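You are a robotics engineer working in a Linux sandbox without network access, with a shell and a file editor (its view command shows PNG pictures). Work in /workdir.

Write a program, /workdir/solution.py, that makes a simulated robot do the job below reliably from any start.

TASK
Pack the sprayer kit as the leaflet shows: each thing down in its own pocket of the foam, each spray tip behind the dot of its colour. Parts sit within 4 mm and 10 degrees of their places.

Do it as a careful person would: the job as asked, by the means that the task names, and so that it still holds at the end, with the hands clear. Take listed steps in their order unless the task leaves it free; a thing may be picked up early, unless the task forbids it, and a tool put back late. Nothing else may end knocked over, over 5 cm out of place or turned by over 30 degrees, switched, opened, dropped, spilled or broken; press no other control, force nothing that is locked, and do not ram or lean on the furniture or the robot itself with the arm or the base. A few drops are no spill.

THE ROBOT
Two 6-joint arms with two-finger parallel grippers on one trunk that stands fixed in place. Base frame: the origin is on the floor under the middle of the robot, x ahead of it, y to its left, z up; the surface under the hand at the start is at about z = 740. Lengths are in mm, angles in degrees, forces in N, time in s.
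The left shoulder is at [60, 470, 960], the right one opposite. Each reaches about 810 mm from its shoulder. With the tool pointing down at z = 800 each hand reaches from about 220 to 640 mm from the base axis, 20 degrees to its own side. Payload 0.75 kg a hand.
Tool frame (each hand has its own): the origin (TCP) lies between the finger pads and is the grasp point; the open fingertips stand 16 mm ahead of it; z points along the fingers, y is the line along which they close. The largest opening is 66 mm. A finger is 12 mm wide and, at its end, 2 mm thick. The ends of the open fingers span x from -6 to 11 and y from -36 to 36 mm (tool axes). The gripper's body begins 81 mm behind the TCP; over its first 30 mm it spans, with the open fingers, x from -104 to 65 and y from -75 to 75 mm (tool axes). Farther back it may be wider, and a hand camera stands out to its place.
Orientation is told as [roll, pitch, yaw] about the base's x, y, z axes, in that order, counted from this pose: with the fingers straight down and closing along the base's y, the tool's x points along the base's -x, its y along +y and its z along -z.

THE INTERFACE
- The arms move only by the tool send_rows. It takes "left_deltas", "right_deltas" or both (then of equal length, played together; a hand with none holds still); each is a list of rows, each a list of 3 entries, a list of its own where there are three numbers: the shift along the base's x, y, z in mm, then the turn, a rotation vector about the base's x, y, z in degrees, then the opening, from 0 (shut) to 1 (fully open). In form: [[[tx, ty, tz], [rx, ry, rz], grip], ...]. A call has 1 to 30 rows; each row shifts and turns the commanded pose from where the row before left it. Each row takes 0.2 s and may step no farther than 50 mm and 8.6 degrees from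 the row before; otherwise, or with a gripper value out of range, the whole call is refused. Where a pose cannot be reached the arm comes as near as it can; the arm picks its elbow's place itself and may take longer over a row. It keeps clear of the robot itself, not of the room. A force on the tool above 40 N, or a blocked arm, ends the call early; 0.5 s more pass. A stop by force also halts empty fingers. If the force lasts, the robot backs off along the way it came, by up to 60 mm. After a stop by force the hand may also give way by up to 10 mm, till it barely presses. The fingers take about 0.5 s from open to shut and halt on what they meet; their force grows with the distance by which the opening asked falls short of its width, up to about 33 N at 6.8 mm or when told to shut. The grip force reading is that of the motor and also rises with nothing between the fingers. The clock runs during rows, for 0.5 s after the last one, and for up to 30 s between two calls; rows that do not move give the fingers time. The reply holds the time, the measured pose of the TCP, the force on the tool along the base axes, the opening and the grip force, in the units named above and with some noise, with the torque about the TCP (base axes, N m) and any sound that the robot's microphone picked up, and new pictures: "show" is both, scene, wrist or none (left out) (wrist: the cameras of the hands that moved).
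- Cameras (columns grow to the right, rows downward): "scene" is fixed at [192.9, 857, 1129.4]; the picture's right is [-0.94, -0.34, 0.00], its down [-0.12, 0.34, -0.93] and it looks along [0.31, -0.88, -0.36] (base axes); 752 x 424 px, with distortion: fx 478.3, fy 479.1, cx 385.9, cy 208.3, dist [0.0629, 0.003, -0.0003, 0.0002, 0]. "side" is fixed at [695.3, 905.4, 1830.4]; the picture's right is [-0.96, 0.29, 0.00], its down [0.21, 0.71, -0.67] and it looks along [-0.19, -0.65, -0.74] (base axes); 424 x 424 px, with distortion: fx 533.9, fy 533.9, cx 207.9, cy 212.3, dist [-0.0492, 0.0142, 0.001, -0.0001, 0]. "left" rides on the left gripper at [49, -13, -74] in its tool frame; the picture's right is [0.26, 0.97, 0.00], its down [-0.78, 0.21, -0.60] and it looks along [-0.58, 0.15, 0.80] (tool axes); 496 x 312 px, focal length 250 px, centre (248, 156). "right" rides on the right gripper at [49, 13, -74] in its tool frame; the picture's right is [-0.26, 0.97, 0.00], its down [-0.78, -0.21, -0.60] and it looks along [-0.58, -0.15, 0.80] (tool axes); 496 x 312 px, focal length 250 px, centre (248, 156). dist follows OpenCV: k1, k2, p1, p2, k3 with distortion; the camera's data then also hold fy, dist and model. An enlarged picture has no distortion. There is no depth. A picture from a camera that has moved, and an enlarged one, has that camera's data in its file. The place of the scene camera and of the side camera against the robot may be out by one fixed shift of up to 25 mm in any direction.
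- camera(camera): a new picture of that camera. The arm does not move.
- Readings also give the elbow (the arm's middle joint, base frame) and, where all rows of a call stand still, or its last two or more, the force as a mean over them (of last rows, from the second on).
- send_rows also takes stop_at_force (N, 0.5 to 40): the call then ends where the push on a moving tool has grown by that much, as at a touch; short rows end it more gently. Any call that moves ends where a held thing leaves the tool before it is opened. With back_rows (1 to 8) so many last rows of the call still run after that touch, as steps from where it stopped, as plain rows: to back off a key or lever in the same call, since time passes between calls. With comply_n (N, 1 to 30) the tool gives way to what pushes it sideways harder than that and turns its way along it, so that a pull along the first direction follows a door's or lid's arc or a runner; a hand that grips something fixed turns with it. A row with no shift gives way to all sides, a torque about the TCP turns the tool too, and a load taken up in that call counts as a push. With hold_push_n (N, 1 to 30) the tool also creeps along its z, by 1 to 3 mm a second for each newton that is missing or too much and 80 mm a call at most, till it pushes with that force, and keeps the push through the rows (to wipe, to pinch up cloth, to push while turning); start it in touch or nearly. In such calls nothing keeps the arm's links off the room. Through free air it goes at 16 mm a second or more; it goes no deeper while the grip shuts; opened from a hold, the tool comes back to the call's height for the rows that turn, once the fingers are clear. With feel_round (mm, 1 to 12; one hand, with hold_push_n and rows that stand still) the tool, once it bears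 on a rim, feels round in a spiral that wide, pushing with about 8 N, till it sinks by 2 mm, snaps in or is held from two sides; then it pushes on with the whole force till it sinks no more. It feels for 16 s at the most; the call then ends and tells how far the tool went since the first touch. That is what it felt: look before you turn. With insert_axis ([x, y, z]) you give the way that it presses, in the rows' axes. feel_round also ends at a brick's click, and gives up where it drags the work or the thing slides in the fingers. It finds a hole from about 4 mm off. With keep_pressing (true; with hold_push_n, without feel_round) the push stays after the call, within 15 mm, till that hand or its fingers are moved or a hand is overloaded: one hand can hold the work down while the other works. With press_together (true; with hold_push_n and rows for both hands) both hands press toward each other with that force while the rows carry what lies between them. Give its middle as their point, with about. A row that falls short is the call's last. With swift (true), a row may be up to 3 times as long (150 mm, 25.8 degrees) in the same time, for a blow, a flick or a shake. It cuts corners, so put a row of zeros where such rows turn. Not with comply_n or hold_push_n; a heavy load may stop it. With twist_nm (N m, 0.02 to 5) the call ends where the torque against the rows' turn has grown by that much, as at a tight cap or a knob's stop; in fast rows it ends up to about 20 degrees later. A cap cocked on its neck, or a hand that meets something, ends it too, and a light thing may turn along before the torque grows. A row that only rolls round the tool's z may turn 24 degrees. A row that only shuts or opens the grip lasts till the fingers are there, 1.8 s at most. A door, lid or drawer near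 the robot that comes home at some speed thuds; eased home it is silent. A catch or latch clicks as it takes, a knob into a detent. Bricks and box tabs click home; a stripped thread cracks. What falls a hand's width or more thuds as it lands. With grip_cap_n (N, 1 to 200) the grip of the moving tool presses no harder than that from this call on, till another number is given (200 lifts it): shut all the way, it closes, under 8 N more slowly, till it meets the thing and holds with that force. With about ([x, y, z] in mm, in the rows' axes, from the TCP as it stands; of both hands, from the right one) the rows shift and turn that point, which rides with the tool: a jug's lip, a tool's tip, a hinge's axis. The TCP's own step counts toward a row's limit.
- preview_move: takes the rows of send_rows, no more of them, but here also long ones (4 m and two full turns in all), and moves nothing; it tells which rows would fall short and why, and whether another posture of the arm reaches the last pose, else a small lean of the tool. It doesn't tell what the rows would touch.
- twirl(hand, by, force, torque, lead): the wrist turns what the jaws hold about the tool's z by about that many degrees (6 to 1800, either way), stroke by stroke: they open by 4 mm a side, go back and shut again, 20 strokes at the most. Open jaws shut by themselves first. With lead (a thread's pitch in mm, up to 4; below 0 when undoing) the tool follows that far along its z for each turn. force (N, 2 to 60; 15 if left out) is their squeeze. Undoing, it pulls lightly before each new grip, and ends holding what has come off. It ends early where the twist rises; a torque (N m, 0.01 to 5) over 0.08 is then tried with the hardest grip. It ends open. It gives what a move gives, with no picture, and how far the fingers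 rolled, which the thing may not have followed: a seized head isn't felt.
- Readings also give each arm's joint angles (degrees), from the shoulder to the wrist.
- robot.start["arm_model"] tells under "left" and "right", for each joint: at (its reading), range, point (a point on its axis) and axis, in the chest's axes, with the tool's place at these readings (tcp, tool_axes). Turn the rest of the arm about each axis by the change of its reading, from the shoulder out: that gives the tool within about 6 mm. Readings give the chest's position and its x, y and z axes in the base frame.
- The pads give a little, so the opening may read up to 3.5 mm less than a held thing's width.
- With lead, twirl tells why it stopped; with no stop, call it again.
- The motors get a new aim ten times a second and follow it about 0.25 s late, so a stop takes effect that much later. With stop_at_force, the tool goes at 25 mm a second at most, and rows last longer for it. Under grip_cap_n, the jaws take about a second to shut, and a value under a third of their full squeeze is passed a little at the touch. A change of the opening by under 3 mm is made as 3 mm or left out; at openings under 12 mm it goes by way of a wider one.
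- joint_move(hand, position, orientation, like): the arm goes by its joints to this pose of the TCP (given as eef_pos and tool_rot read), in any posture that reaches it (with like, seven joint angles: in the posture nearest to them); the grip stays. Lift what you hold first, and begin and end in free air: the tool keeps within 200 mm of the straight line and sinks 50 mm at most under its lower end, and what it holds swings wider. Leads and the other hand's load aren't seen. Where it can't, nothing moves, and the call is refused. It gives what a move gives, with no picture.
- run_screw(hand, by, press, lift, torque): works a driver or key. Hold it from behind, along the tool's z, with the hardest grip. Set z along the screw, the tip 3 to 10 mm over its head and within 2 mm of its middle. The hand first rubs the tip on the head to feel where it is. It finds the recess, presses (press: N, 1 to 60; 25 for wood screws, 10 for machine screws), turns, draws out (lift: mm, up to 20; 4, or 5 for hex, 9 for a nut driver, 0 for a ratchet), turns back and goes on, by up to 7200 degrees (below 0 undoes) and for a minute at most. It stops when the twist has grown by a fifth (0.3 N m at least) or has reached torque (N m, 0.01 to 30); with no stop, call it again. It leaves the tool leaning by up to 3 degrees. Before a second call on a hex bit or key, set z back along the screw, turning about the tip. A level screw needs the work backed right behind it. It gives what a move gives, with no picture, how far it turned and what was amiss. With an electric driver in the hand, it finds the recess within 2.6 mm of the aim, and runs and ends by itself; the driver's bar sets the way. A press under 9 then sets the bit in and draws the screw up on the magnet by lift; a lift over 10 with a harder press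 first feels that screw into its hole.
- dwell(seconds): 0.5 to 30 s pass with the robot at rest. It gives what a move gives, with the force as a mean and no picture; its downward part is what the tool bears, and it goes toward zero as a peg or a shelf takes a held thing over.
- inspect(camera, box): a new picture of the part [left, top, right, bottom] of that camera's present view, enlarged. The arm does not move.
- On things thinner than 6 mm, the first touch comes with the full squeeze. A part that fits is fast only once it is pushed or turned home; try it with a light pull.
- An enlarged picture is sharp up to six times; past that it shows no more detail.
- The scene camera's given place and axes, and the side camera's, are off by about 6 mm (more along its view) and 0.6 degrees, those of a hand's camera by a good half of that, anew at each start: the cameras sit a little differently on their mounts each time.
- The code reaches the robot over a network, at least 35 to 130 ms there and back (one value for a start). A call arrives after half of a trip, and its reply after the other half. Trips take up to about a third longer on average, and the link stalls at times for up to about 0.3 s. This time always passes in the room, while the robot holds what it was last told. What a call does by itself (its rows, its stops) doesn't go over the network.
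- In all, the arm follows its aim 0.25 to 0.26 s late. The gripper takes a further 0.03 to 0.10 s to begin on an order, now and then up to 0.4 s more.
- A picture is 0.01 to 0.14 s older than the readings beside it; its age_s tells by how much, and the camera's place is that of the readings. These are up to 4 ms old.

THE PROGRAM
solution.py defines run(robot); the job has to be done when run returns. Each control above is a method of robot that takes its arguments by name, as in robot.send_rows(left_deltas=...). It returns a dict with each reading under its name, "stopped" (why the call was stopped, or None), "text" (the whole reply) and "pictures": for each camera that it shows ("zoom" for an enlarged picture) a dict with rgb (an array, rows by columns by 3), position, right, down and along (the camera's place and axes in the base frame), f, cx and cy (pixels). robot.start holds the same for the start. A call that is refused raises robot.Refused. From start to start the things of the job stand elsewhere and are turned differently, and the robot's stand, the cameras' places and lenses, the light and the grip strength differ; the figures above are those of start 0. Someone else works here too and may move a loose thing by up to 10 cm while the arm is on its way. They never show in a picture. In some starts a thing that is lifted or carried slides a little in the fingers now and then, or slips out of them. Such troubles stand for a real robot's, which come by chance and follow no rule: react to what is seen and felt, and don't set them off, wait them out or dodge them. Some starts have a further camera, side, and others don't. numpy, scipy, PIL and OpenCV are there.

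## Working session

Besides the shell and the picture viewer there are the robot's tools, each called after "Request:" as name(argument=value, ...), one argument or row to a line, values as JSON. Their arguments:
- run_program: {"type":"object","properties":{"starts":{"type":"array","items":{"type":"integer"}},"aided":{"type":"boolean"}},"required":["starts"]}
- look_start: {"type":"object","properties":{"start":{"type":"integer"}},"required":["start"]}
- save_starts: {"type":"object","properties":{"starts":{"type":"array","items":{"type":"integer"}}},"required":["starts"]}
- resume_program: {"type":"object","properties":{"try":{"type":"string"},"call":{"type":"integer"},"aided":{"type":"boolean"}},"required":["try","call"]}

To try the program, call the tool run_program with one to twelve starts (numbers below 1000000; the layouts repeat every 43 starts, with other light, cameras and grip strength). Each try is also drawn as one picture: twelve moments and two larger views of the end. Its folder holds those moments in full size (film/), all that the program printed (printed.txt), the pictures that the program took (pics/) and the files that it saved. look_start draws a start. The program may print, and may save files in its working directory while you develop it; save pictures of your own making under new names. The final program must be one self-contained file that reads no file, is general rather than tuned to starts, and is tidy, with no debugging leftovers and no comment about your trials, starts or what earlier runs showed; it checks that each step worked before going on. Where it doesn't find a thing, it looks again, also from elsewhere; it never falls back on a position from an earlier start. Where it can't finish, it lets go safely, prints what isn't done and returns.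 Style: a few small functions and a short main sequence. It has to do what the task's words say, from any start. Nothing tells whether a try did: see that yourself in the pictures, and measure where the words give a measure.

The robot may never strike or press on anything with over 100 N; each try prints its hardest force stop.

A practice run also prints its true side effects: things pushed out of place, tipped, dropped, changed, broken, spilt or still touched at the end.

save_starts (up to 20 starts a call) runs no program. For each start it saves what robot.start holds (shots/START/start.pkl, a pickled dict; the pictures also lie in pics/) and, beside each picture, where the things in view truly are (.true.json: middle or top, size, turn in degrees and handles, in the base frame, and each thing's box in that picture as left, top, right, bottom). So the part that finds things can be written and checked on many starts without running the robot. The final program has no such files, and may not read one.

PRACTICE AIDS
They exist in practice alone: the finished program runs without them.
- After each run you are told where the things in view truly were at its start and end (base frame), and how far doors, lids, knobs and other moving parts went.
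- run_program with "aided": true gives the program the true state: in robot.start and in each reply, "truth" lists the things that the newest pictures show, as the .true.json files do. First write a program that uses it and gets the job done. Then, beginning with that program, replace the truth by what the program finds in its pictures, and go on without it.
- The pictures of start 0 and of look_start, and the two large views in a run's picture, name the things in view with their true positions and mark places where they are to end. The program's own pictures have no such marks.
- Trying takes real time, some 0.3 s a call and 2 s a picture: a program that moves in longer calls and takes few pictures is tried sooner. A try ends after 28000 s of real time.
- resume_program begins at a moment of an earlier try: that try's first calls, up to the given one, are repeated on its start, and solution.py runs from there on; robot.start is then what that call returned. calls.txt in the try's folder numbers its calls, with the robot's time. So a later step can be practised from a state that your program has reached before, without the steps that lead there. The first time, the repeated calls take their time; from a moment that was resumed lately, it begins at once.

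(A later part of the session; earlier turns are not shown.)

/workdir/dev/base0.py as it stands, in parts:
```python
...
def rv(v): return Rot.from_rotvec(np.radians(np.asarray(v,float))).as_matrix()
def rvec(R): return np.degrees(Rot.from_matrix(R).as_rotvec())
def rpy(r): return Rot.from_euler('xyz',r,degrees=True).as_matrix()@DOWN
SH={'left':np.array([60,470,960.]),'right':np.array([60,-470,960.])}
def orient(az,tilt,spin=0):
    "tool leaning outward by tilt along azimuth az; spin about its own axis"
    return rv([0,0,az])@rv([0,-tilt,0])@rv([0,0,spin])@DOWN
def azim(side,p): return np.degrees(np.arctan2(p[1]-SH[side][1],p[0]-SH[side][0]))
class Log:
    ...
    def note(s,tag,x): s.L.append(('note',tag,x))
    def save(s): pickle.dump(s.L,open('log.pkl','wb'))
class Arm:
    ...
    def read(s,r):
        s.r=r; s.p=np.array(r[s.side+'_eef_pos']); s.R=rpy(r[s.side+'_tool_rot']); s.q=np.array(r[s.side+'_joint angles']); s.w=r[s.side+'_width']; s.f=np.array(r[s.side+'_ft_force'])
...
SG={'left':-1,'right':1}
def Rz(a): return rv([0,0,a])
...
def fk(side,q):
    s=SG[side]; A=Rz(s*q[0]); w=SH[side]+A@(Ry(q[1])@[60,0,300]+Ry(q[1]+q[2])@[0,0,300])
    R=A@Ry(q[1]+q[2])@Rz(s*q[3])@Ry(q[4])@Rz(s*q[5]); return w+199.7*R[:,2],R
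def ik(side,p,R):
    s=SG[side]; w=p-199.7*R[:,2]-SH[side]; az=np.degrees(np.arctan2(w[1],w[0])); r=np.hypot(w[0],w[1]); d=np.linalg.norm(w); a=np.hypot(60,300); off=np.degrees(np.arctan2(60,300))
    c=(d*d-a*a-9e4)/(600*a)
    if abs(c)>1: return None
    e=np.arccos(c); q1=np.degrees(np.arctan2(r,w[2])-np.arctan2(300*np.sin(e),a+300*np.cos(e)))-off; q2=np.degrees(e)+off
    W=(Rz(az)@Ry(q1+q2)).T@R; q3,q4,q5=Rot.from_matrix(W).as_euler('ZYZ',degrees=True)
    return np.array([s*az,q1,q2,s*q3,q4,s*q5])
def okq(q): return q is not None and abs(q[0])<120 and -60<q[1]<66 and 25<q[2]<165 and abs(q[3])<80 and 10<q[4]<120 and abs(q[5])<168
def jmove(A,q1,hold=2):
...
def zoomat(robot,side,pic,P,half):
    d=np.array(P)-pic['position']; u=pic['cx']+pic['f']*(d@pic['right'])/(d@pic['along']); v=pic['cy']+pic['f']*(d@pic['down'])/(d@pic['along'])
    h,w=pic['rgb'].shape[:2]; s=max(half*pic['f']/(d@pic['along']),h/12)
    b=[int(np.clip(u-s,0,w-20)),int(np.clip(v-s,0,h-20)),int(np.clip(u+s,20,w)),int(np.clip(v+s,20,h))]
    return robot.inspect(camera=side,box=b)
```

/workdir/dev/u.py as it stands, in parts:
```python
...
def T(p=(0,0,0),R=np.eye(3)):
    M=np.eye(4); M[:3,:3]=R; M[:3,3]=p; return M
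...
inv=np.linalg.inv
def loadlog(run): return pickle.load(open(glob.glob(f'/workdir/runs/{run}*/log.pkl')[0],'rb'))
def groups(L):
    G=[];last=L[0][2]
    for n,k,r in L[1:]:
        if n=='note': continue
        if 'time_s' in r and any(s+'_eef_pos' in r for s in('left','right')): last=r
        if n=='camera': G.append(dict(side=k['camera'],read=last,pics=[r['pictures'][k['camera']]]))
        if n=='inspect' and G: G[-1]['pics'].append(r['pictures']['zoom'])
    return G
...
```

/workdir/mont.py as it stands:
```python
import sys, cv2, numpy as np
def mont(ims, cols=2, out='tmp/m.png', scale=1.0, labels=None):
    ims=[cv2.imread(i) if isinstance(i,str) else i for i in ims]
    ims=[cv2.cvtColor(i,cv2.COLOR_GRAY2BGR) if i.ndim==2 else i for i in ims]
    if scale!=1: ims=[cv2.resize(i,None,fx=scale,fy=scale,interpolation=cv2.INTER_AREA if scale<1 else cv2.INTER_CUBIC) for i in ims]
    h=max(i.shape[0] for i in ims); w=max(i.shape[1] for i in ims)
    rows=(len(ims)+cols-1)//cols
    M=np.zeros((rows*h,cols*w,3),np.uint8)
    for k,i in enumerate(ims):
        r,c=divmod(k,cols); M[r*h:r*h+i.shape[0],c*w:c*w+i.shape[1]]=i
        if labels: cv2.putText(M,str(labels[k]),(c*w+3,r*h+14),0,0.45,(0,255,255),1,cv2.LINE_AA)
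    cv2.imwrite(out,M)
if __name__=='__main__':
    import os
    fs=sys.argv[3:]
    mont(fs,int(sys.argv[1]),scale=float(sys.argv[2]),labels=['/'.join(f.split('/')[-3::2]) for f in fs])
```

```bash
cd /workdir; cat > tmp/c1.py <<'EOF'
import sys; sys.path.insert(0,'dev')
from u import *
exec(open('dev/base0.py').read())
def fkT(side,q,tw=0):
    p,R=fk(side,q); return T(p,R)
for run in ('005_start2','005_start1','005_start5'):
  B,out=pickle.load(open(f'tmp/cal_{run}.pkl','rb'))
  for side in SH:
    O=[o for o in out if o['side']==side and o['fr']>.75]
    mounts=np.array([inv(T(o['read'][side+'_eef_pos'],rpy(o['read'][side+'_tool_rot'])))@o['cam'] for o in O])
    X=np.median(mounts,0); u,_,v=np.linalg.svd(X[:3,:3]); X[:3,:3]=u@v
    print(run,side,len(O),'mount',X[:3,3],mounts[:,:3,3].std(0))
    Q=np.array([ik(side,(o['cam']@inv(X))[:3,3],(o['cam']@inv(X))[:3,:3]) for o in O])
    def res(x):
        r=[]
        for o,q in zip(O,Q):
            C=fkT(side,q+x[:6])@X@T(x[6:9],rv(x[9:12])); Bx=T(x[12:15],rv([0,0,x[15]]))@B
            D=inv(Bx@inv(o['M']))@C; r.append(np.r_[D[:3,3],rvec(D[:3,:3])*4])
        return np.r_[np.ravel(r),x[:6]*.1,x[6:9]*.2,x[9:12]*2,x[12:16]*[1,1,3,2]]
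    r=least_squares(res,np.zeros(16)); x=r.x; e=r.fun[:-16].reshape(-1,6); print('  dq',x[:6],'he',x[6:12],'box',x[12:],'\n  rms',e.std(0)/[1,1,1,4,4,4])
    DQ=[]
    for o,q in zip(O,Q):
        Tt=T(x[12:15],rv([0,0,x[15]]))@B@inv(o['M'])@inv(X@T(x[6:9],rv(x[9:12]))); DQ.append(ik(side,Tt[:3,3],Tt[:3,:3])-q)
    DQ=np.array(DQ); print('  dq std',DQ.std(0))
    pickle.dump((Q,DQ),open(f'tmp/dq_{run}_{side}.pkl','wb'))
    if run=='005_start2' and side=='right': print(np.c_[Q.round(0),DQ])
EOF
python tmp/c1.py; python -c "import matplotlib"
```

```text
005_start2 left 51 mount [ 48.38 -13.27 -74.4 ] [0.42 0.45 0.19]
  dq [-1.51 -0.48  0.13  2.88  1.22 -2.39] he [ 1.36  2.61  3.29 -0.02  0.02  0.  ] box [-1.19 -4.98  0.22  1.13] 
  rms [0.43 0.49 0.32 0.1  0.06 0.06]
  dq std [0.08 0.12 0.23 0.12 0.14 0.15]
005_start2 right 55 mount [ 48.64  13.05 -73.86] [0.42 0.35 0.19]
  dq [ 0.7  -0.03 -0.04 -2.09 -0.29  0.34] he [ 0.71  1.62  2.63 -0.33  0.12  0.08] box [ 0.59 -3.18 -0.09  0.37] 
  rms [0.35 0.23 0.2  0.06 0.06 0.03]
  dq std [0.08 0.07 0.11 0.13 0.1  0.15]
[[  40.      7.     79.      9.     90.     12.      0.81   -0.02   -0.07   -2.16   -0.3     0.47]
 [  36.     30.     75.      4.     83.   -113.      0.68    0.01   -0.12   -2.09   -0.22    0.31]
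 [  22.     -5.    122.     27.     58.    -66.      0.66   -0.08    0.04   -2.07   -0.38    0.29]
 [  45.     -8.    114.     -2.     41.    157.      0.88    0.04   -0.18   -2.44   -0.13    0.7 ]
 [  46.     -2.    130.      9.     19.    144.      0.8    -0.07   -0.17   -2.56   -0.07    0.86]
 [  38.      2.     99.     12.     76.     61.      0.76    0.06   -0.21   -2.15   -0.18    0.46]
 [  39.      3.     99.     13.     74.     59.      0.76    0.03   -0.18   -2.17   -0.2     0.49]
 [  37.      4.    100.     12.     77.     64.      0.73    0.03   -0.18   -2.1    -0.16    0.43]
 [  40.      4.    100.      9.     77.     62.      0.78    0.13   -0.29   -2.14   -0.08    0.48]
 [  40.      6.    113.     27.     50.    -19.      0.71   -0.1     0.05   -2.09   -0.39    0.37]
 [  37.     14.    107.     25.     41.     81.      0.78   -0.08   -0.02   -2.32   -0.33    0.62]
 [  58.     25.     85.    -22.     68.   -129.      0.63   -0.03   -0.09   -1.91   -0.25    0.15]
 [  11.      3.     97.     17.     87.    -67.      0.74   -0.2     0.12   -2.14   -0.41    0.39]
 [  -4.    -39.    137.     38.     66.   -162.      1.09   -0.12    0.08   -2.28   -0.67    0.65]
 [  60.      5.    103.    -14.     56.     61.      0.72    0.03   -0.1    -2.06   -0.24    0.36]
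 [  59.      6.    103.    -14.     57.     60.      0.7     0.01   -0.1    -2.06   -0.24    0.34]
 [  58.      7.    103.    -13.     54.     62.      0.72   -0.01   -0.05   -2.08   -0.25    0.35]
 [  59.      6.    102.    -13.     57.     62.      0.68    0.     -0.12   -2.06   -0.22    0.31]
 [  41.     24.     71.     -8.     92.    -55.      0.72    0.     -0.05   -2.14   -0.27    0.34]
 [  48.    -19.    108.     -7.     75.    -13.      0.86   -0.04    0.02   -2.18   -0.34    0.52]
 [  38.     16.     73.     10.     76.    104.      0.79   -0.2     0.22   -2.23   -0.49    0.4 ]
 [  36.     -1.     91.      3.     89.    -44.      0.75   -0.03   -0.03   -2.11   -0.32    0.37]
 [  22.    -22.    137.     27.     57.    -92.      0.72   -0.04    0.01   -2.05   -0.42    0.32]
 [  50.     14.     84.    -20.     68.    168.      0.74   -0.08    0.06   -2.13   -0.34    0.36]
 [  50.     14.     83.    -24.     64.    167.      0.82   -0.2     0.24   -2.28   -0.44    0.53]
 [  50.     15.     84.    -18.     65.    169.      0.76   -0.15    0.16   -2.17   -0.41    0.43]
 [  49.     15.     87.    -18.     68.    169.      0.74   -0.04    0.01   -2.13   -0.29    0.37]
 [  53.      4.    120.     -6.     27.     70.      0.73   -0.07   -0.01   -2.21   -0.26    0.5 ]
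 [   9.    -10.    123.     28.     50.   -136.      0.83   -0.1    -0.02   -2.32   -0.38    0.61]
 [  35.    -25.    138.     23.     38.    -29.      0.89   -0.06   -0.01   -2.39   -0.44    0.74]
 [  65.     32.     52.     -9.    100.     42.      0.62   -0.17    0.2    -1.98   -0.46    0.24]
 [  48.     36.     58.      5.     82.    161.      0.68   -0.16    0.2    -2.05   -0.45    0.29]
 [  55.      1.    106.      5.     55.     67.      0.68   -0.04   -0.07   -2.06   -0.27    0.29]
 [  55.      1.    106.      4.     57.     65.      0.69   -0.03   -0.05   -2.08   -0.29    0.32]
 [  55.      1.    104.      7.     55.     65.      0.68   -0.04   -0.08   -2.09   -0.25    0.34]
 [  55.      1.    106.      5.     56.     69.      0.69   -0.05   -0.04   -2.07   -0.3     0.32]
 [  45.     20.     75.      4.     85.     43.      0.74   -0.03   -0.03   -2.13   -0.31    0.4 ]
 [  44.     -2.    123.     26.     28.     85.      0.74   -0.04   -0.11   -2.39   -0.21    0.69]
 [  34.    -14.    104.      7.     76.    -76.      0.75    0.09   -0.16   -2.14   -0.26    0.37]
 [  70.      9.     97.    -27.     59.    100.      0.68   -0.03   -0.03   -2.01   -0.31    0.26]
 [  57.     19.     80.     -6.     69.    145.      0.64   -0.08    0.01   -2.     -0.32    0.25]
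 [  46.     10.    110.      7.     36.   -152.      0.69    0.01   -0.1    -2.13   -0.24    0.33]
 [  51.      9.    111.      4.     33.   -150.      0.65   -0.05   -0.06   -2.     -0.24    0.25]
 [  46.      9.    111.      7.     36.   -151.      0.69   -0.04   -0.08   -2.07   -0.23    0.3 ]
 [  42.      9.    111.      7.     34.   -151.      0.71    0.04   -0.17   -2.18   -0.18    0.41]
 [  58.      7.     86.     -0.     69.    146.      0.51   -0.02   -0.11   -1.87   -0.25    0.11]
 [  48.      9.     96.      5.     60.    114.      0.69   -0.08    0.     -2.07   -0.3     0.32]
 [  51.     12.    102.      4.     65.    -23.      0.71   -0.02   -0.09   -2.05   -0.21    0.33]
 [  44.     24.     82.     12.     65.     58.      0.71   -0.06   -0.02   -2.14   -0.32    0.42]
 [  18.    -28.    129.     18.     57.   -118.      0.8     0.01   -0.14   -2.25   -0.25    0.53]
 [  56.     21.     75.     -3.     86.      2.      0.68   -0.05    0.02   -2.03   -0.35    0.31]
 [  59.     22.     75.     -6.     88.      2.      0.63   -0.04   -0.03   -2.01   -0.33    0.24]
 [  59.     25.     74.     -3.     85.      1.      0.65   -0.06    0.01   -2.01   -0.32    0.26]
 [  56.     24.     74.     -1.     87.      2.      0.6     0.03   -0.15   -1.99   -0.21    0.21]
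 [  56.     24.     74.     -1.     87.      2.      0.65   -0.08    0.04   -2.02   -0.36    0.27]]
005_start1 left 55 mount [ 48.64 -12.99 -74.39] [0.38 0.32 0.16]
  dq [-0.73 -0.27  0.18 -0.14  1.8  -2.37] he [-0.6   2.81  2.62 -0.29  0.12  0.11] box [-0.34  0.22 -0.19  0.76] 
  rms [0.3  0.28 0.22 0.06 0.07 0.04]
  dq std [0.06 0.07 0.1  0.17 0.1  0.17]
005_start1 right 43 mount [ 44.73  11.61 -68.62] [0.33 0.33 0.17]
  dq [-0.1  -0.39  0.27  1.16 -0.79 -2.7 ] he [  2.95   0.74 -14.79   0.28  -0.1   -0.11] box [-0.17  1.72 -0.    0.1 ] 
  rms [0.25 0.3  0.22 0.05 0.04 0.04]
  dq std [0.04 0.12 0.23 0.1  0.13 0.12]
005_start5 left 45 mount [ 48.56 -12.6  -74.01] [0.53 0.45 0.18]
  dq [-0.78 -0.11  0.01  0.01  2.31  1.9 ] he [-1.99  0.36 -3.62 -0.37  0.39  0.31] box [ 0.01  2.09 -0.11  0.52] 
  rms [0.4  0.43 0.5  0.09 0.06 0.05]
  dq std [0.16 0.06 0.13 0.18 0.13 0.23]
005_start5 right 55 mount [ 48.57  12.84 -74.11] [0.27 0.36 0.18]
  dq [ 0.31  0.23 -0.34 -1.43  0.74  0.38] he [-1.55 -1.68  2.18  0.18 -0.21 -0.14] box [-0.32  0.76 -0.07 -0.46] 
  rms [0.36 0.41 0.24 0.06 0.06 0.02]
  dq std [0.1  0.09 0.16 0.12 0.12 0.14]Traceback (most recent call last):
  File "<string>", line 1, in <module>
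    import matplotlib
ModuleNotFoundError: No module named 'matplotlib'
```

```bash
cd /workdir; cat > dev/e3.py <<'EOF'
def run(robot):
    robot=Log(robot); rng=np.random.default_rng(int(robot.start['left_eef_pos'][0]))
    arms={s:Arm(robot,s) for s in SH}
    c=np.array([t for t in robot.start['truth'] if t['name']=='kit box'][0]['centre'])
    def park(s): jmove(arms[s],ik(s,SH[s]+[250,-SG[s]*60,60],orient(-SG[s]*10,0)))
    for s in SH: park(s)
    def sample(s,c,zr,near,elev=None):
        A=arms[s]
        for tr in range(4000):
            p=np.array([c[0]+rng.uniform(-near,near),c[1]+rng.uniform(-near,near),rng.uniform(*zr)])
            if p[0]<230 or p[0]>540: continue
            R=orient(azim(s,p),rng.uniform(-25,40))@rv([rng.uniform(-25,25),0,0])@Rz(rng.uniform(-170,170))
            d=R.T@(c-p)-[49,13*SG[s],-74]; al=d@[-.58,-.15*SG[s],.8]; u=d@[-.26*SG[s],.97,0]/al; v=d@[-.78,-.21*SG[s],-.6]/al
            if al<0 or abs(u)>.15 or not -.4<v<-.1: continue
            e=np.degrees(np.arcsin(-(R@d)[2]/np.linalg.norm(d)))
            if elev and not elev[0]<e<elev[1]: continue
            q=ik(s,p,R)
            if not okq(q): continue
            q0=ik(s,A.cp,A.cR)
            if min(fk(s,q0+(q-q0)*t)[0][2] for t in(.25,.5,.75))<845 or max(fk(s,q0+(q-q0)*t)[0][0] for t in(.25,.5,.75))>560: continue
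            return q
    for s in SH:
        A=arms[s]
        for n in range(12):
            q=sample(s,c,(900,1060),220)
            if q is None: continue
            jmove(A,q); robot.note('view','box'); robot.camera(camera=s); robot.inspect(camera=s,box=[124,0,372,156])
        for t in robot.start['truth']:
            if t['name']=='kit box' or (t['centre'][1]>0)!=(s=='left'): continue
            big=max(t['size'])>150
            for el in ((75,90),(55,70),(35,55),(35,55),(25,45))+(((75,90),(55,70),(35,55),(35,55)) if big else ()):
                q=sample(s,np.array(t['centre']),(920,1020) if big else (850,900),300 if big else 200,el)
                if q is None: continue
                jmove(A,q); robot.note('view',t); pic=robot.camera(camera=s)['pictures'][s]
                zoomat(robot,s,pic,t['centre'],max(t['size'])*.5+12)
        park(s)
    robot.save()
EOF
cat dev/base0.py dev/e3.py > solution.py
```

```text
(no output)
```

Request:
run_program(
  starts=[3],
  aided=true,
)

```text
start 3: the program ran to its end; ended at 705 s after 362 calls; force stops 0; side effects: none; picture: runs/006_start3/film.png
truly, at the start (base frame, mm): kit box middle [407.0, -79.0, 772.0], turned -85.0 degrees; cordless sprayer middle [521.0, 282.0, 764.0], turned -93.0 degrees; refill bottle middle [414.0, 244.0, 762.0], turned -92.0 degrees; refill bottle middle [352.0, 170.0, 762.0], turned -92.0 degrees; cleaning brush middle [301.0, 354.0, 748.0], turned -105.0 degrees; spare battery middle [604.0, -331.0, 749.0], turned -97.0 degrees; banded cable hank middle [311.0, 227.0, 749.0], turned -178.0 degrees; small funnel middle [584.0, -537.0, 762.0], turned -6.0 degrees; dosing cup middle [495.0, -404.0, 761.0], turned -37.0 degrees; charging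 adaptor middle [423.0, -475.0, 761.0], turned 108.0 degrees; spray tip middle [414.0, -363.0, 755.0], turned -117.0 degrees; spray tip middle [581.0, -441.0, 755.0], turned 126.0 degrees; spray tip middle [458.0, -313.0, 755.0], turned 3.0 degrees; spare filter middle [245.0, -490.0, 749.0], turned -91.0 degrees; spare filter middle [509.0, -558.0, 756.0], turned -175.0 degrees; kitting board middle [319.0, -429.0, 746.0], turned -90.0 degrees
truly, at the end (base frame, mm): kit box middle [407.0, -79.0, 772.0], turned -85.0 degrees; cordless sprayer middle [521.0, 282.0, 764.0], turned -93.0 degrees; refill bottle middle [414.0, 244.0, 762.0], turned -92.0 degrees; refill bottle middle [352.0, 170.0, 762.0], turned -92.0 degrees; cleaning brush middle [301.0, 354.0, 748.0], turned -105.0 degrees; spare battery middle [604.0, -331.0, 749.0], turned -97.0 degrees; banded cable hank middle [311.0, 227.0, 749.0], turned -178.0 degrees; small funnel middle [584.0, -537.0, 762.0], turned -6.0 degrees; dosing cup middle [495.0, -404.0, 761.0], turned -37.0 degrees; charging adaptor middle [423.0, -475.0, 761.0], turned 108.0 degrees; spray tip middle [414.0, -363.0, 755.0], turned -117.0 degrees; spray tip middle [581.0, -441.0, 755.0], turned 126.0 degrees; spray tip middle [458.0, -313.0, 755.0], turned 3.0 degrees; spare filter middle [245.0, -490.0, 749.0], turned -91.0 degrees; spare filter middle [509.0, -558.0, 756.0], turned -175.0 degrees; kitting board middle [319.0, -429.0, 746.0], turned -90.0 degrees
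STOPPED stopped in row 10 (right hand): the arm was blocked (hand on something outside); the commanded pose is now the measured one
```

```bash
cd /workdir; cat >> dev/u.py <<'EOF'
def tagged(L):
    G=groups(L); tags=[x for n,k,x in L if n=='note' and k=='view']
    for g,t in zip(G,tags): g['tag']=t
    return G
EOF
python - <<'EOF'
import sys; sys.path.insert(0,'dev')
from u import *
G=tagged(loadlog('006'))
for s in('left','right'):
    g=[g for g in G if g['tag']!='box' and g['side']==s]
    mont([a['pics'][1]['rgb'][...,::-1].copy() for a in g],5 if s=='left' else 7,f'tmp/{s}.png',.8 if s=='left' else .56,[f"{[id(x) for x in G].index(id(a))} {a['tag']['name']}" for a in g])
EOF
```

```text
(no output)
```

View /workdir/tmp/left.png

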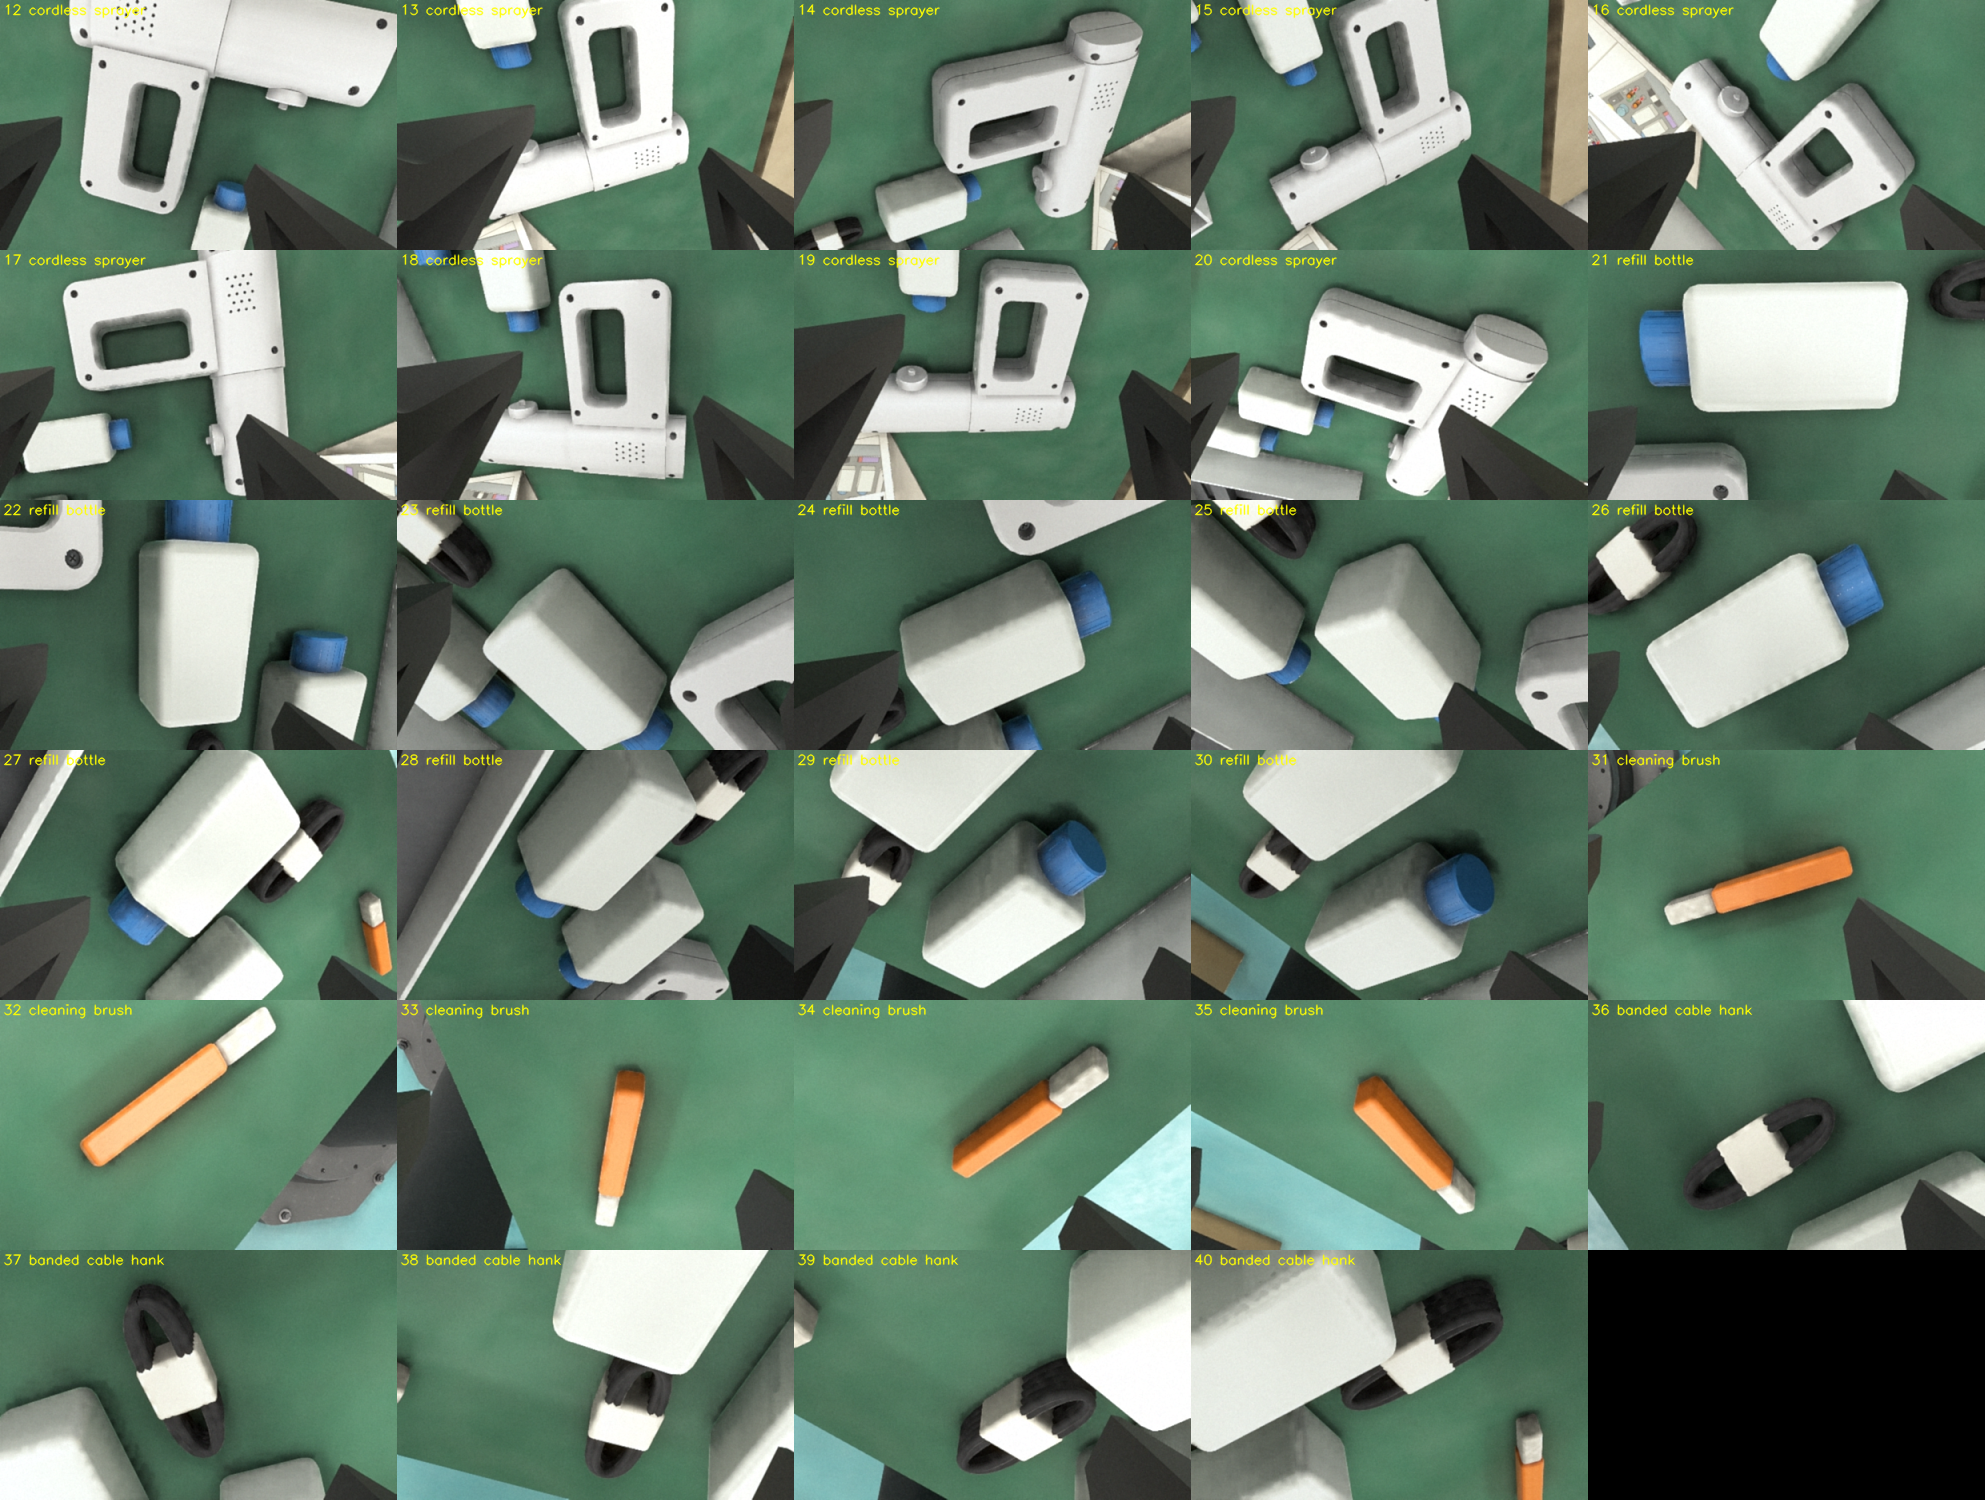

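View /workdir/tmp/right.png

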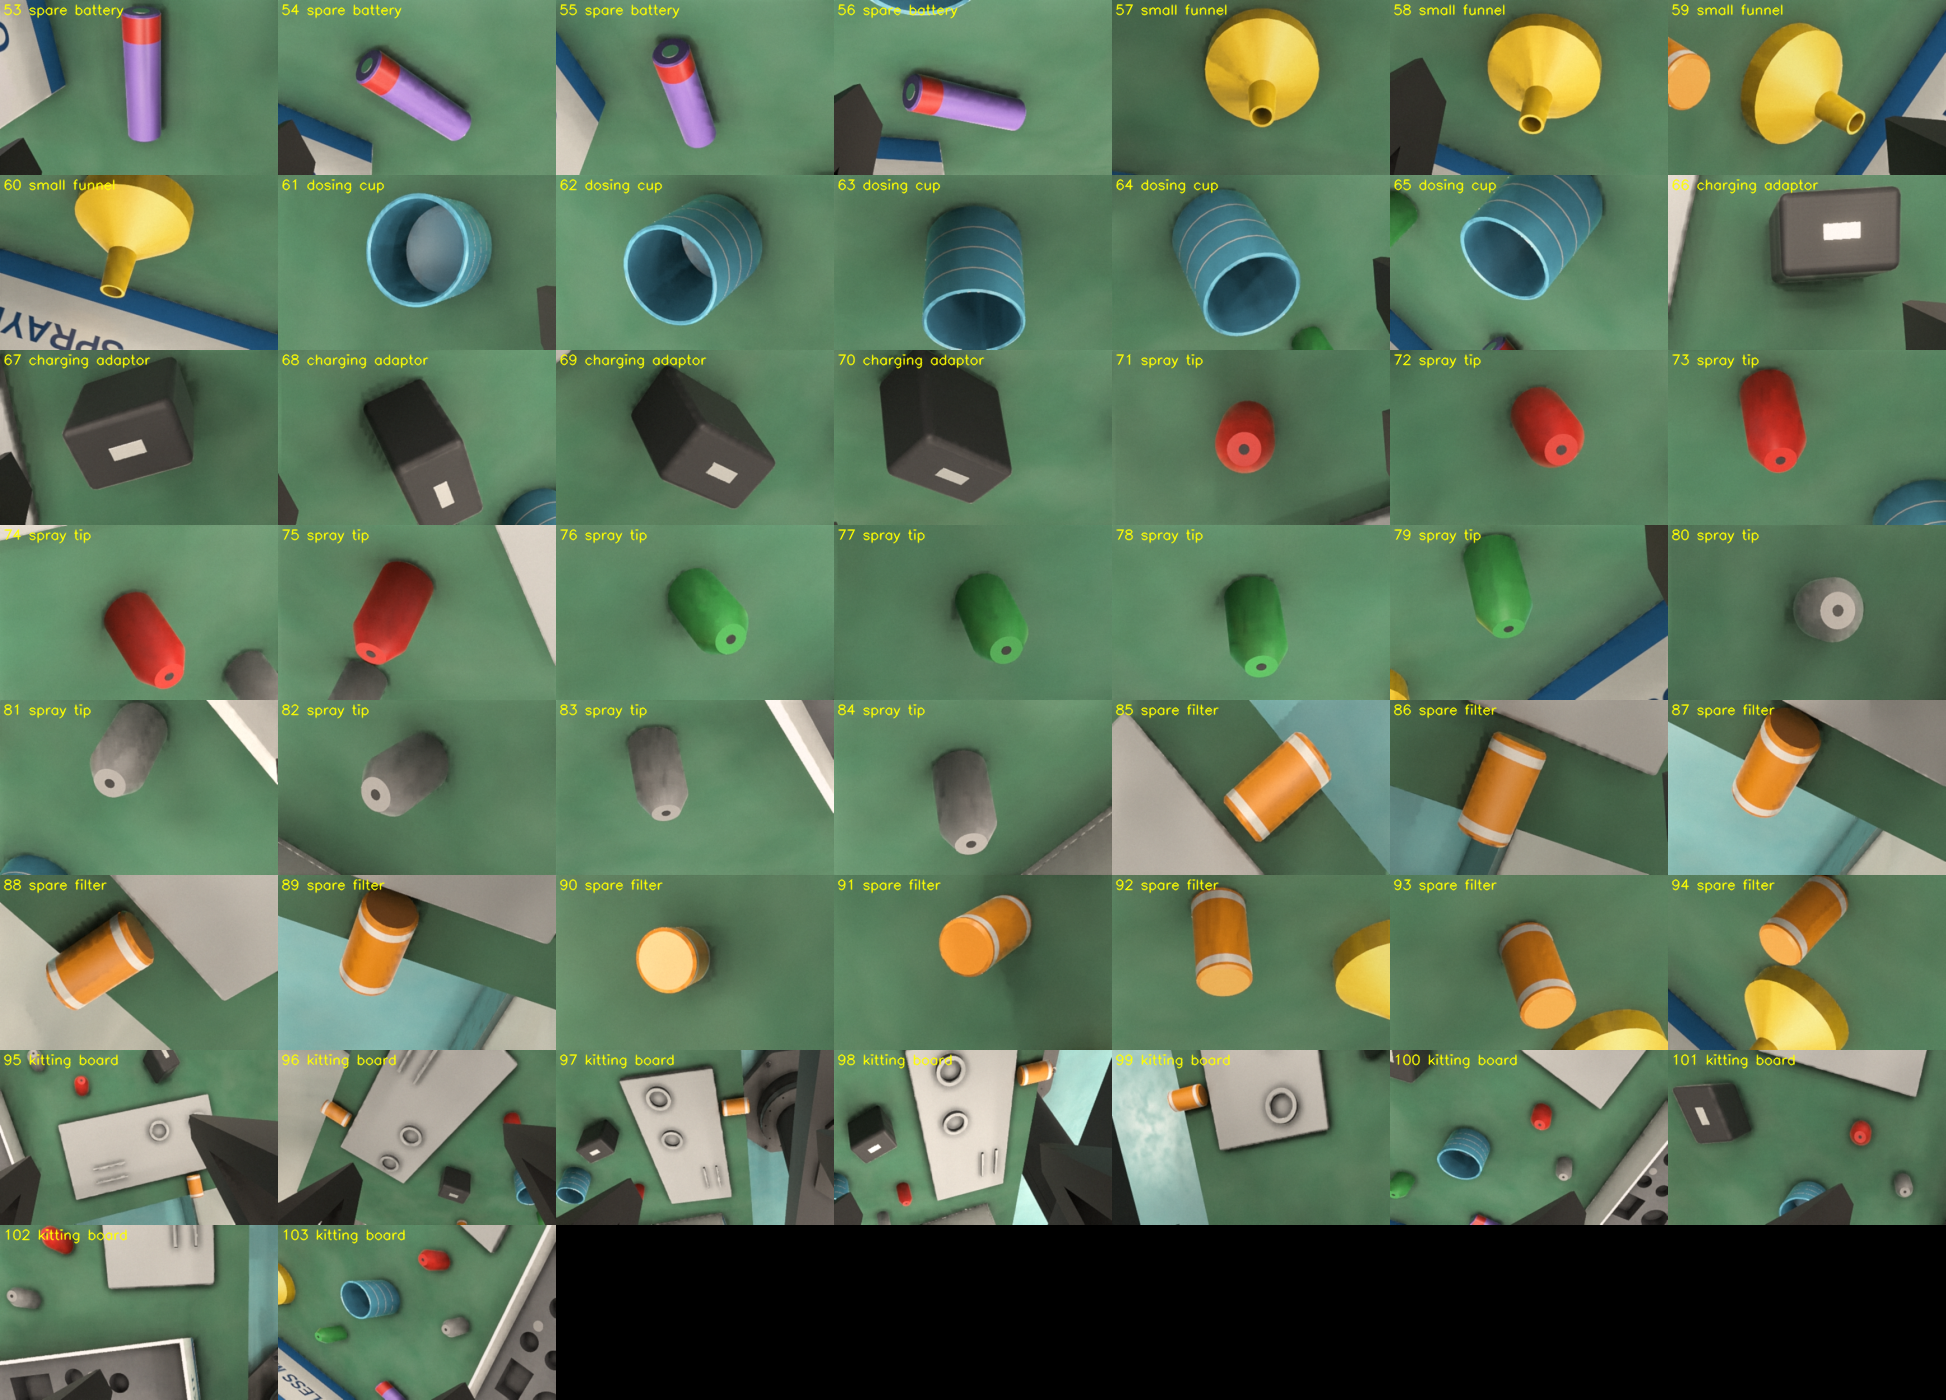

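```bash
cd /workdir; cat > tmp/f1.py <<'EOF'
import sys; sys.path.insert(0,'dev')
from u import *
exec(open('dev/base0.py').read())
for run in ('005_start2','005_start1','005_start5'):
  L=loadlog(run)
  for side in SH:
    r0=L[0][2]; cp=np.array(r0[side+'_eef_pos']); cR=rpy(r0[side+'_tool_rot']); qm=ik(side,cp,cR); E=[];D=[];Q=[]
    for n,k,r in L[1:]:
        if n!='send_rows' or side+'_deltas' not in k: continue
        for d,w,g in k[side+'_deltas']: cp=cp+d; cR=rv(w)@cR
        q=ik(side,np.array(r[side+'_eef_pos']),rpy(r[side+'_tool_rot']))
        if np.any(k[side+'_deltas'][-1][0]): qm=q; continue
        E.append(ik(side,cp,cR)-q); D.append(q-qm); Q.append(q); qm=q
    E,D,Q=map(np.array,(E,D,Q))
    print(run,side)
    for j in range(6):
        m=abs(D[:,j])>1; q=np.radians(Q[m]); 
        tool=np.array([fk(side,a)[1][:,2] for a in Q[m]]); az=SG[side]*q[:,0]; rad=tool[:,0]*np.cos(az)+tool[:,1]*np.sin(az)
        A=np.c_[np.sign(D[m,j]),np.ones(m.sum()),np.sin(q[:,1]+.197),np.sin(q[:,1]+q[:,2]),rad]
        c=np.linalg.lstsq(A,E[m,j],rcond=None)[0]; c2=np.linalg.lstsq(A[:,:2],E[m,j],rcond=None)[0]
        print('  j',j,c2,'rms %.2f'%(E[m,j]-A[:,:2]@c2).std(),'|',c,'rms %.2f'%(E[m,j]-A@c).std())
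    if run=='005_start2' and side=='right':
        o=np.argsort(D[:,1]); print(np.c_[D[o,1],E[o,1],Q[o,1],Q[o,2],D[o,2],E[o,2]][::2])
EOF
python tmp/f1.py
```

```text
005_start2 left
  j 0 [0.06 0.36] rms 0.32 | [ 0.15  1.62 -0.83 -0.59 -1.01] rms 0.18
  j 1 [ 0.81 -0.61] rms 0.71 | [ 1.06 10.08 -1.38 -9.97 -1.39] rms 0.47
  j 2 [0.46 0.76] rms 1.09 | [ 0.52 -9.21 -0.11  9.71  2.1 ] rms 0.97
  j 3 [ 0.34 -1.23] rms 1.14 | [  0.47 -16.85   1.36  15.28   1.02] rms 0.86
  j 4 [ 0.49 -1.8 ] rms 1.35 | [ 0.31  6.86  0.83 -8.05 -3.52] rms 1.17
  j 5 [0.19 1.18] rms 1.31 | [  0.23  13.54  -1.21 -12.55   0.23] rms 1.06
005_start2 right
  j 0 [0.11 0.19] rms 0.48 | [ 0.15  1.65 -0.83 -1.17 -0.5 ] rms 0.42
  j 1 [ 0.8  -0.59] rms 0.55 | [ 1.04  5.53 -1.33 -5.74 -1.77] rms 0.46
  j 2 [0.45 0.56] rms 0.78 | [ 0.58 -7.45  0.63  7.7   2.27] rms 0.69
  j 3 [0.33 0.38] rms 1.28 | [ 0.34  2.64  1.72 -3.76  3.86] rms 1.00
  j 4 [ 0.37 -1.1 ] rms 1.13 | [ 0.12  0.52 -0.45 -0.83 -3.41] rms 1.00
  j 5 [ 0.08 -0.22] rms 1.31 | [ 0.17 -6.26 -1.27  7.18 -2.17] rms 1.11
[[-42.87  -1.17 -19.06 108.39  37.45   1.01]
 [-41.62  -0.77 -18.   116.39  41.68   0.75]
 [-35.05  -1.46   1.33 106.01  48.09   0.62]
 [-21.66  -1.1   -2.09 123.26  47.98   0.71]
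 [-14.65  -0.76 -24.83 137.92  14.58   0.49]
 [-10.64  -1.36   4.2  119.92  32.78   0.28]
 [ -1.76  -2.12   8.7  110.92   0.55   1.64]
 [ -1.46  -1.74  -0.84  91.37   1.36   1.01]
 [ -0.87  -2.13  10.46 110.38   2.44   1.76]
 [ -0.48  -1.79  -7.88 114.5   -3.8    0.91]
 [ -0.29  -1.29  23.86  74.61   0.07  -0.68]
 [ -0.09  -1.12  23.69  74.68   0.04  -0.76]
 [ -0.05  -0.14   1.28 106.27   0.26   0.06]
 [ -0.03  -2.64  14.04  83.07  -1.31   1.47]
 [ -0.03   0.27   1.26 104.16  -2.12  -0.31]
 [ -0.01  -1.28  23.85  74.57  -0.04  -0.64]
 [  0.03  -0.26   4.1   99.85   0.04   0.55]
 [  0.16   0.06   8.86 110.92  -0.     1.59]
 [  0.23   0.78   5.69 102.95  -0.1   -0.72]
 [  0.81  -0.58  14.85  84.42   1.35   1.95]
 [  0.94   0.52   3.2   98.57  -0.41  -0.08]
 [  1.73   0.92   5.83 113.15  13.3   -0.06]
 [  3.12   0.73  25.02  74.67  -0.12  -0.82]
 [  4.1    0.63   2.26  98.97 -30.92  -0.37]
 [  6.02   0.4    8.66  97.05  -2.39  -0.46]
 [  8.25   0.73  14.08 107.09  -6.05  -0.45]
 [ 12.9    0.57  24.48  82.13 -20.19  -0.74]
 [ 18.75  -0.91  14.07  84.38 -26.65   1.43]
 [ 18.94   0.62   5.46 103.04 -14.23  -0.72]
 [ 24.72   0.49   6.5   79.29 -37.31  -0.34]
 [ 49.38   0.89  21.26  74.71 -53.97  -1.36]]
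005_start1 left
  j 0 [0.02 0.39] rms 0.65 | [ 0.15  4.61 -1.6  -3.45 -1.43] rms 0.36
  j 1 [ 0.93 -0.32] rms 0.81 | [ 1.15  5.5  -1.44 -5.22 -1.51] rms 0.58
  j 2 [0.48 0.39] rms 1.10 | [ 0.38 -4.15 -0.11  4.02  2.57] rms 0.96
  j 3 [ 0.24 -0.46] rms 2.19 | [  0.28 -18.84   0.95  18.24   3.5 ] rms 1.88
  j 4 [ 0.42 -1.41] rms 1.65 | [ 0.23  1.08 -0.54 -1.21 -3.79] rms 1.45
  j 5 [0.79 0.77] rms 2.32 | [  0.82  17.39  -3.13 -15.53  -3.74] rms 1.72
005_start1 right
  j 0 [0.03 0.16] rms 0.37 | [ 0.09  0.46 -0.73  0.16 -0.45] rms 0.31
  j 1 [ 0.45 -1.16] rms 1.40 | [ 0.87  3.18 -2.91 -3.   -0.59] rms 1.19
  j 2 [-0.22  1.64] rms 2.14 | [-0.09  9.12  2.2  -8.78 -0.52] rms 2.02
  j 3 [ 0.38 -0.22] rms 1.60 | [ 0.5  -6.29  2.76  3.89  4.3 ] rms 1.36
  j 4 [-0.18 -2.01] rms 1.72 | [-0.32 -4.63 -1.43  4.14 -3.25] rms 1.58
  j 5 [0.28 0.04] rms 1.55 | [ 0.27  8.51 -1.74 -7.   -3.75] rms 1.43
005_start5 left
  j 0 [0.02 0.3 ] rms 0.43 | [ 0.13  0.68 -0.7  -0.08 -0.25] rms 0.38
  j 1 [ 0.83 -0.93] rms 0.82 | [  0.96  11.45  -0.74 -12.1   -1.21] rms 0.60
  j 2 [0.14 1.86] rms 1.23 | [  0.11 -10.34  -1.1   12.37   1.44] rms 1.10
  j 3 [ 0.29 -0.71] rms 1.93 | [  0.35 -25.08   1.26  25.09  -0.83] rms 1.62
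  j 4 [-0.03 -2.29] rms 1.44 | [ -0.05  10.17   1.91 -12.29  -3.07] rms 1.23
  j 5 [0.46 0.88] rms 2.35 | [  0.51  23.97  -1.76 -24.6    2.78] rms 1.86
005_start5 right
  j 0 [ 0.03 -0.01] rms 0.43 | [ 0.1   1.62 -0.69 -0.97 -1.71] rms 0.31
  j 1 [ 0.56 -0.68] rms 1.14 | [ 1.17  4.12 -2.14 -4.47  0.9 ] rms 0.89
  j 2 [0.25 0.94] rms 1.71 | [ 0.56 -0.2   0.47  1.64 -2.45] rms 1.60
  j 3 [0.51 0.53] rms 1.51 | [ 0.39 -2.09  0.68  1.16  4.31] rms 1.30
  j 4 [-0.01 -1.3 ] rms 1.31 | [ 0.12  0.5   0.26 -2.26  0.89] rms 1.30
  j 5 [-0.24 -0.31] rms 1.58 | [-0.14 -1.5   0.18  1.98 -2.84] rms 1.44
```

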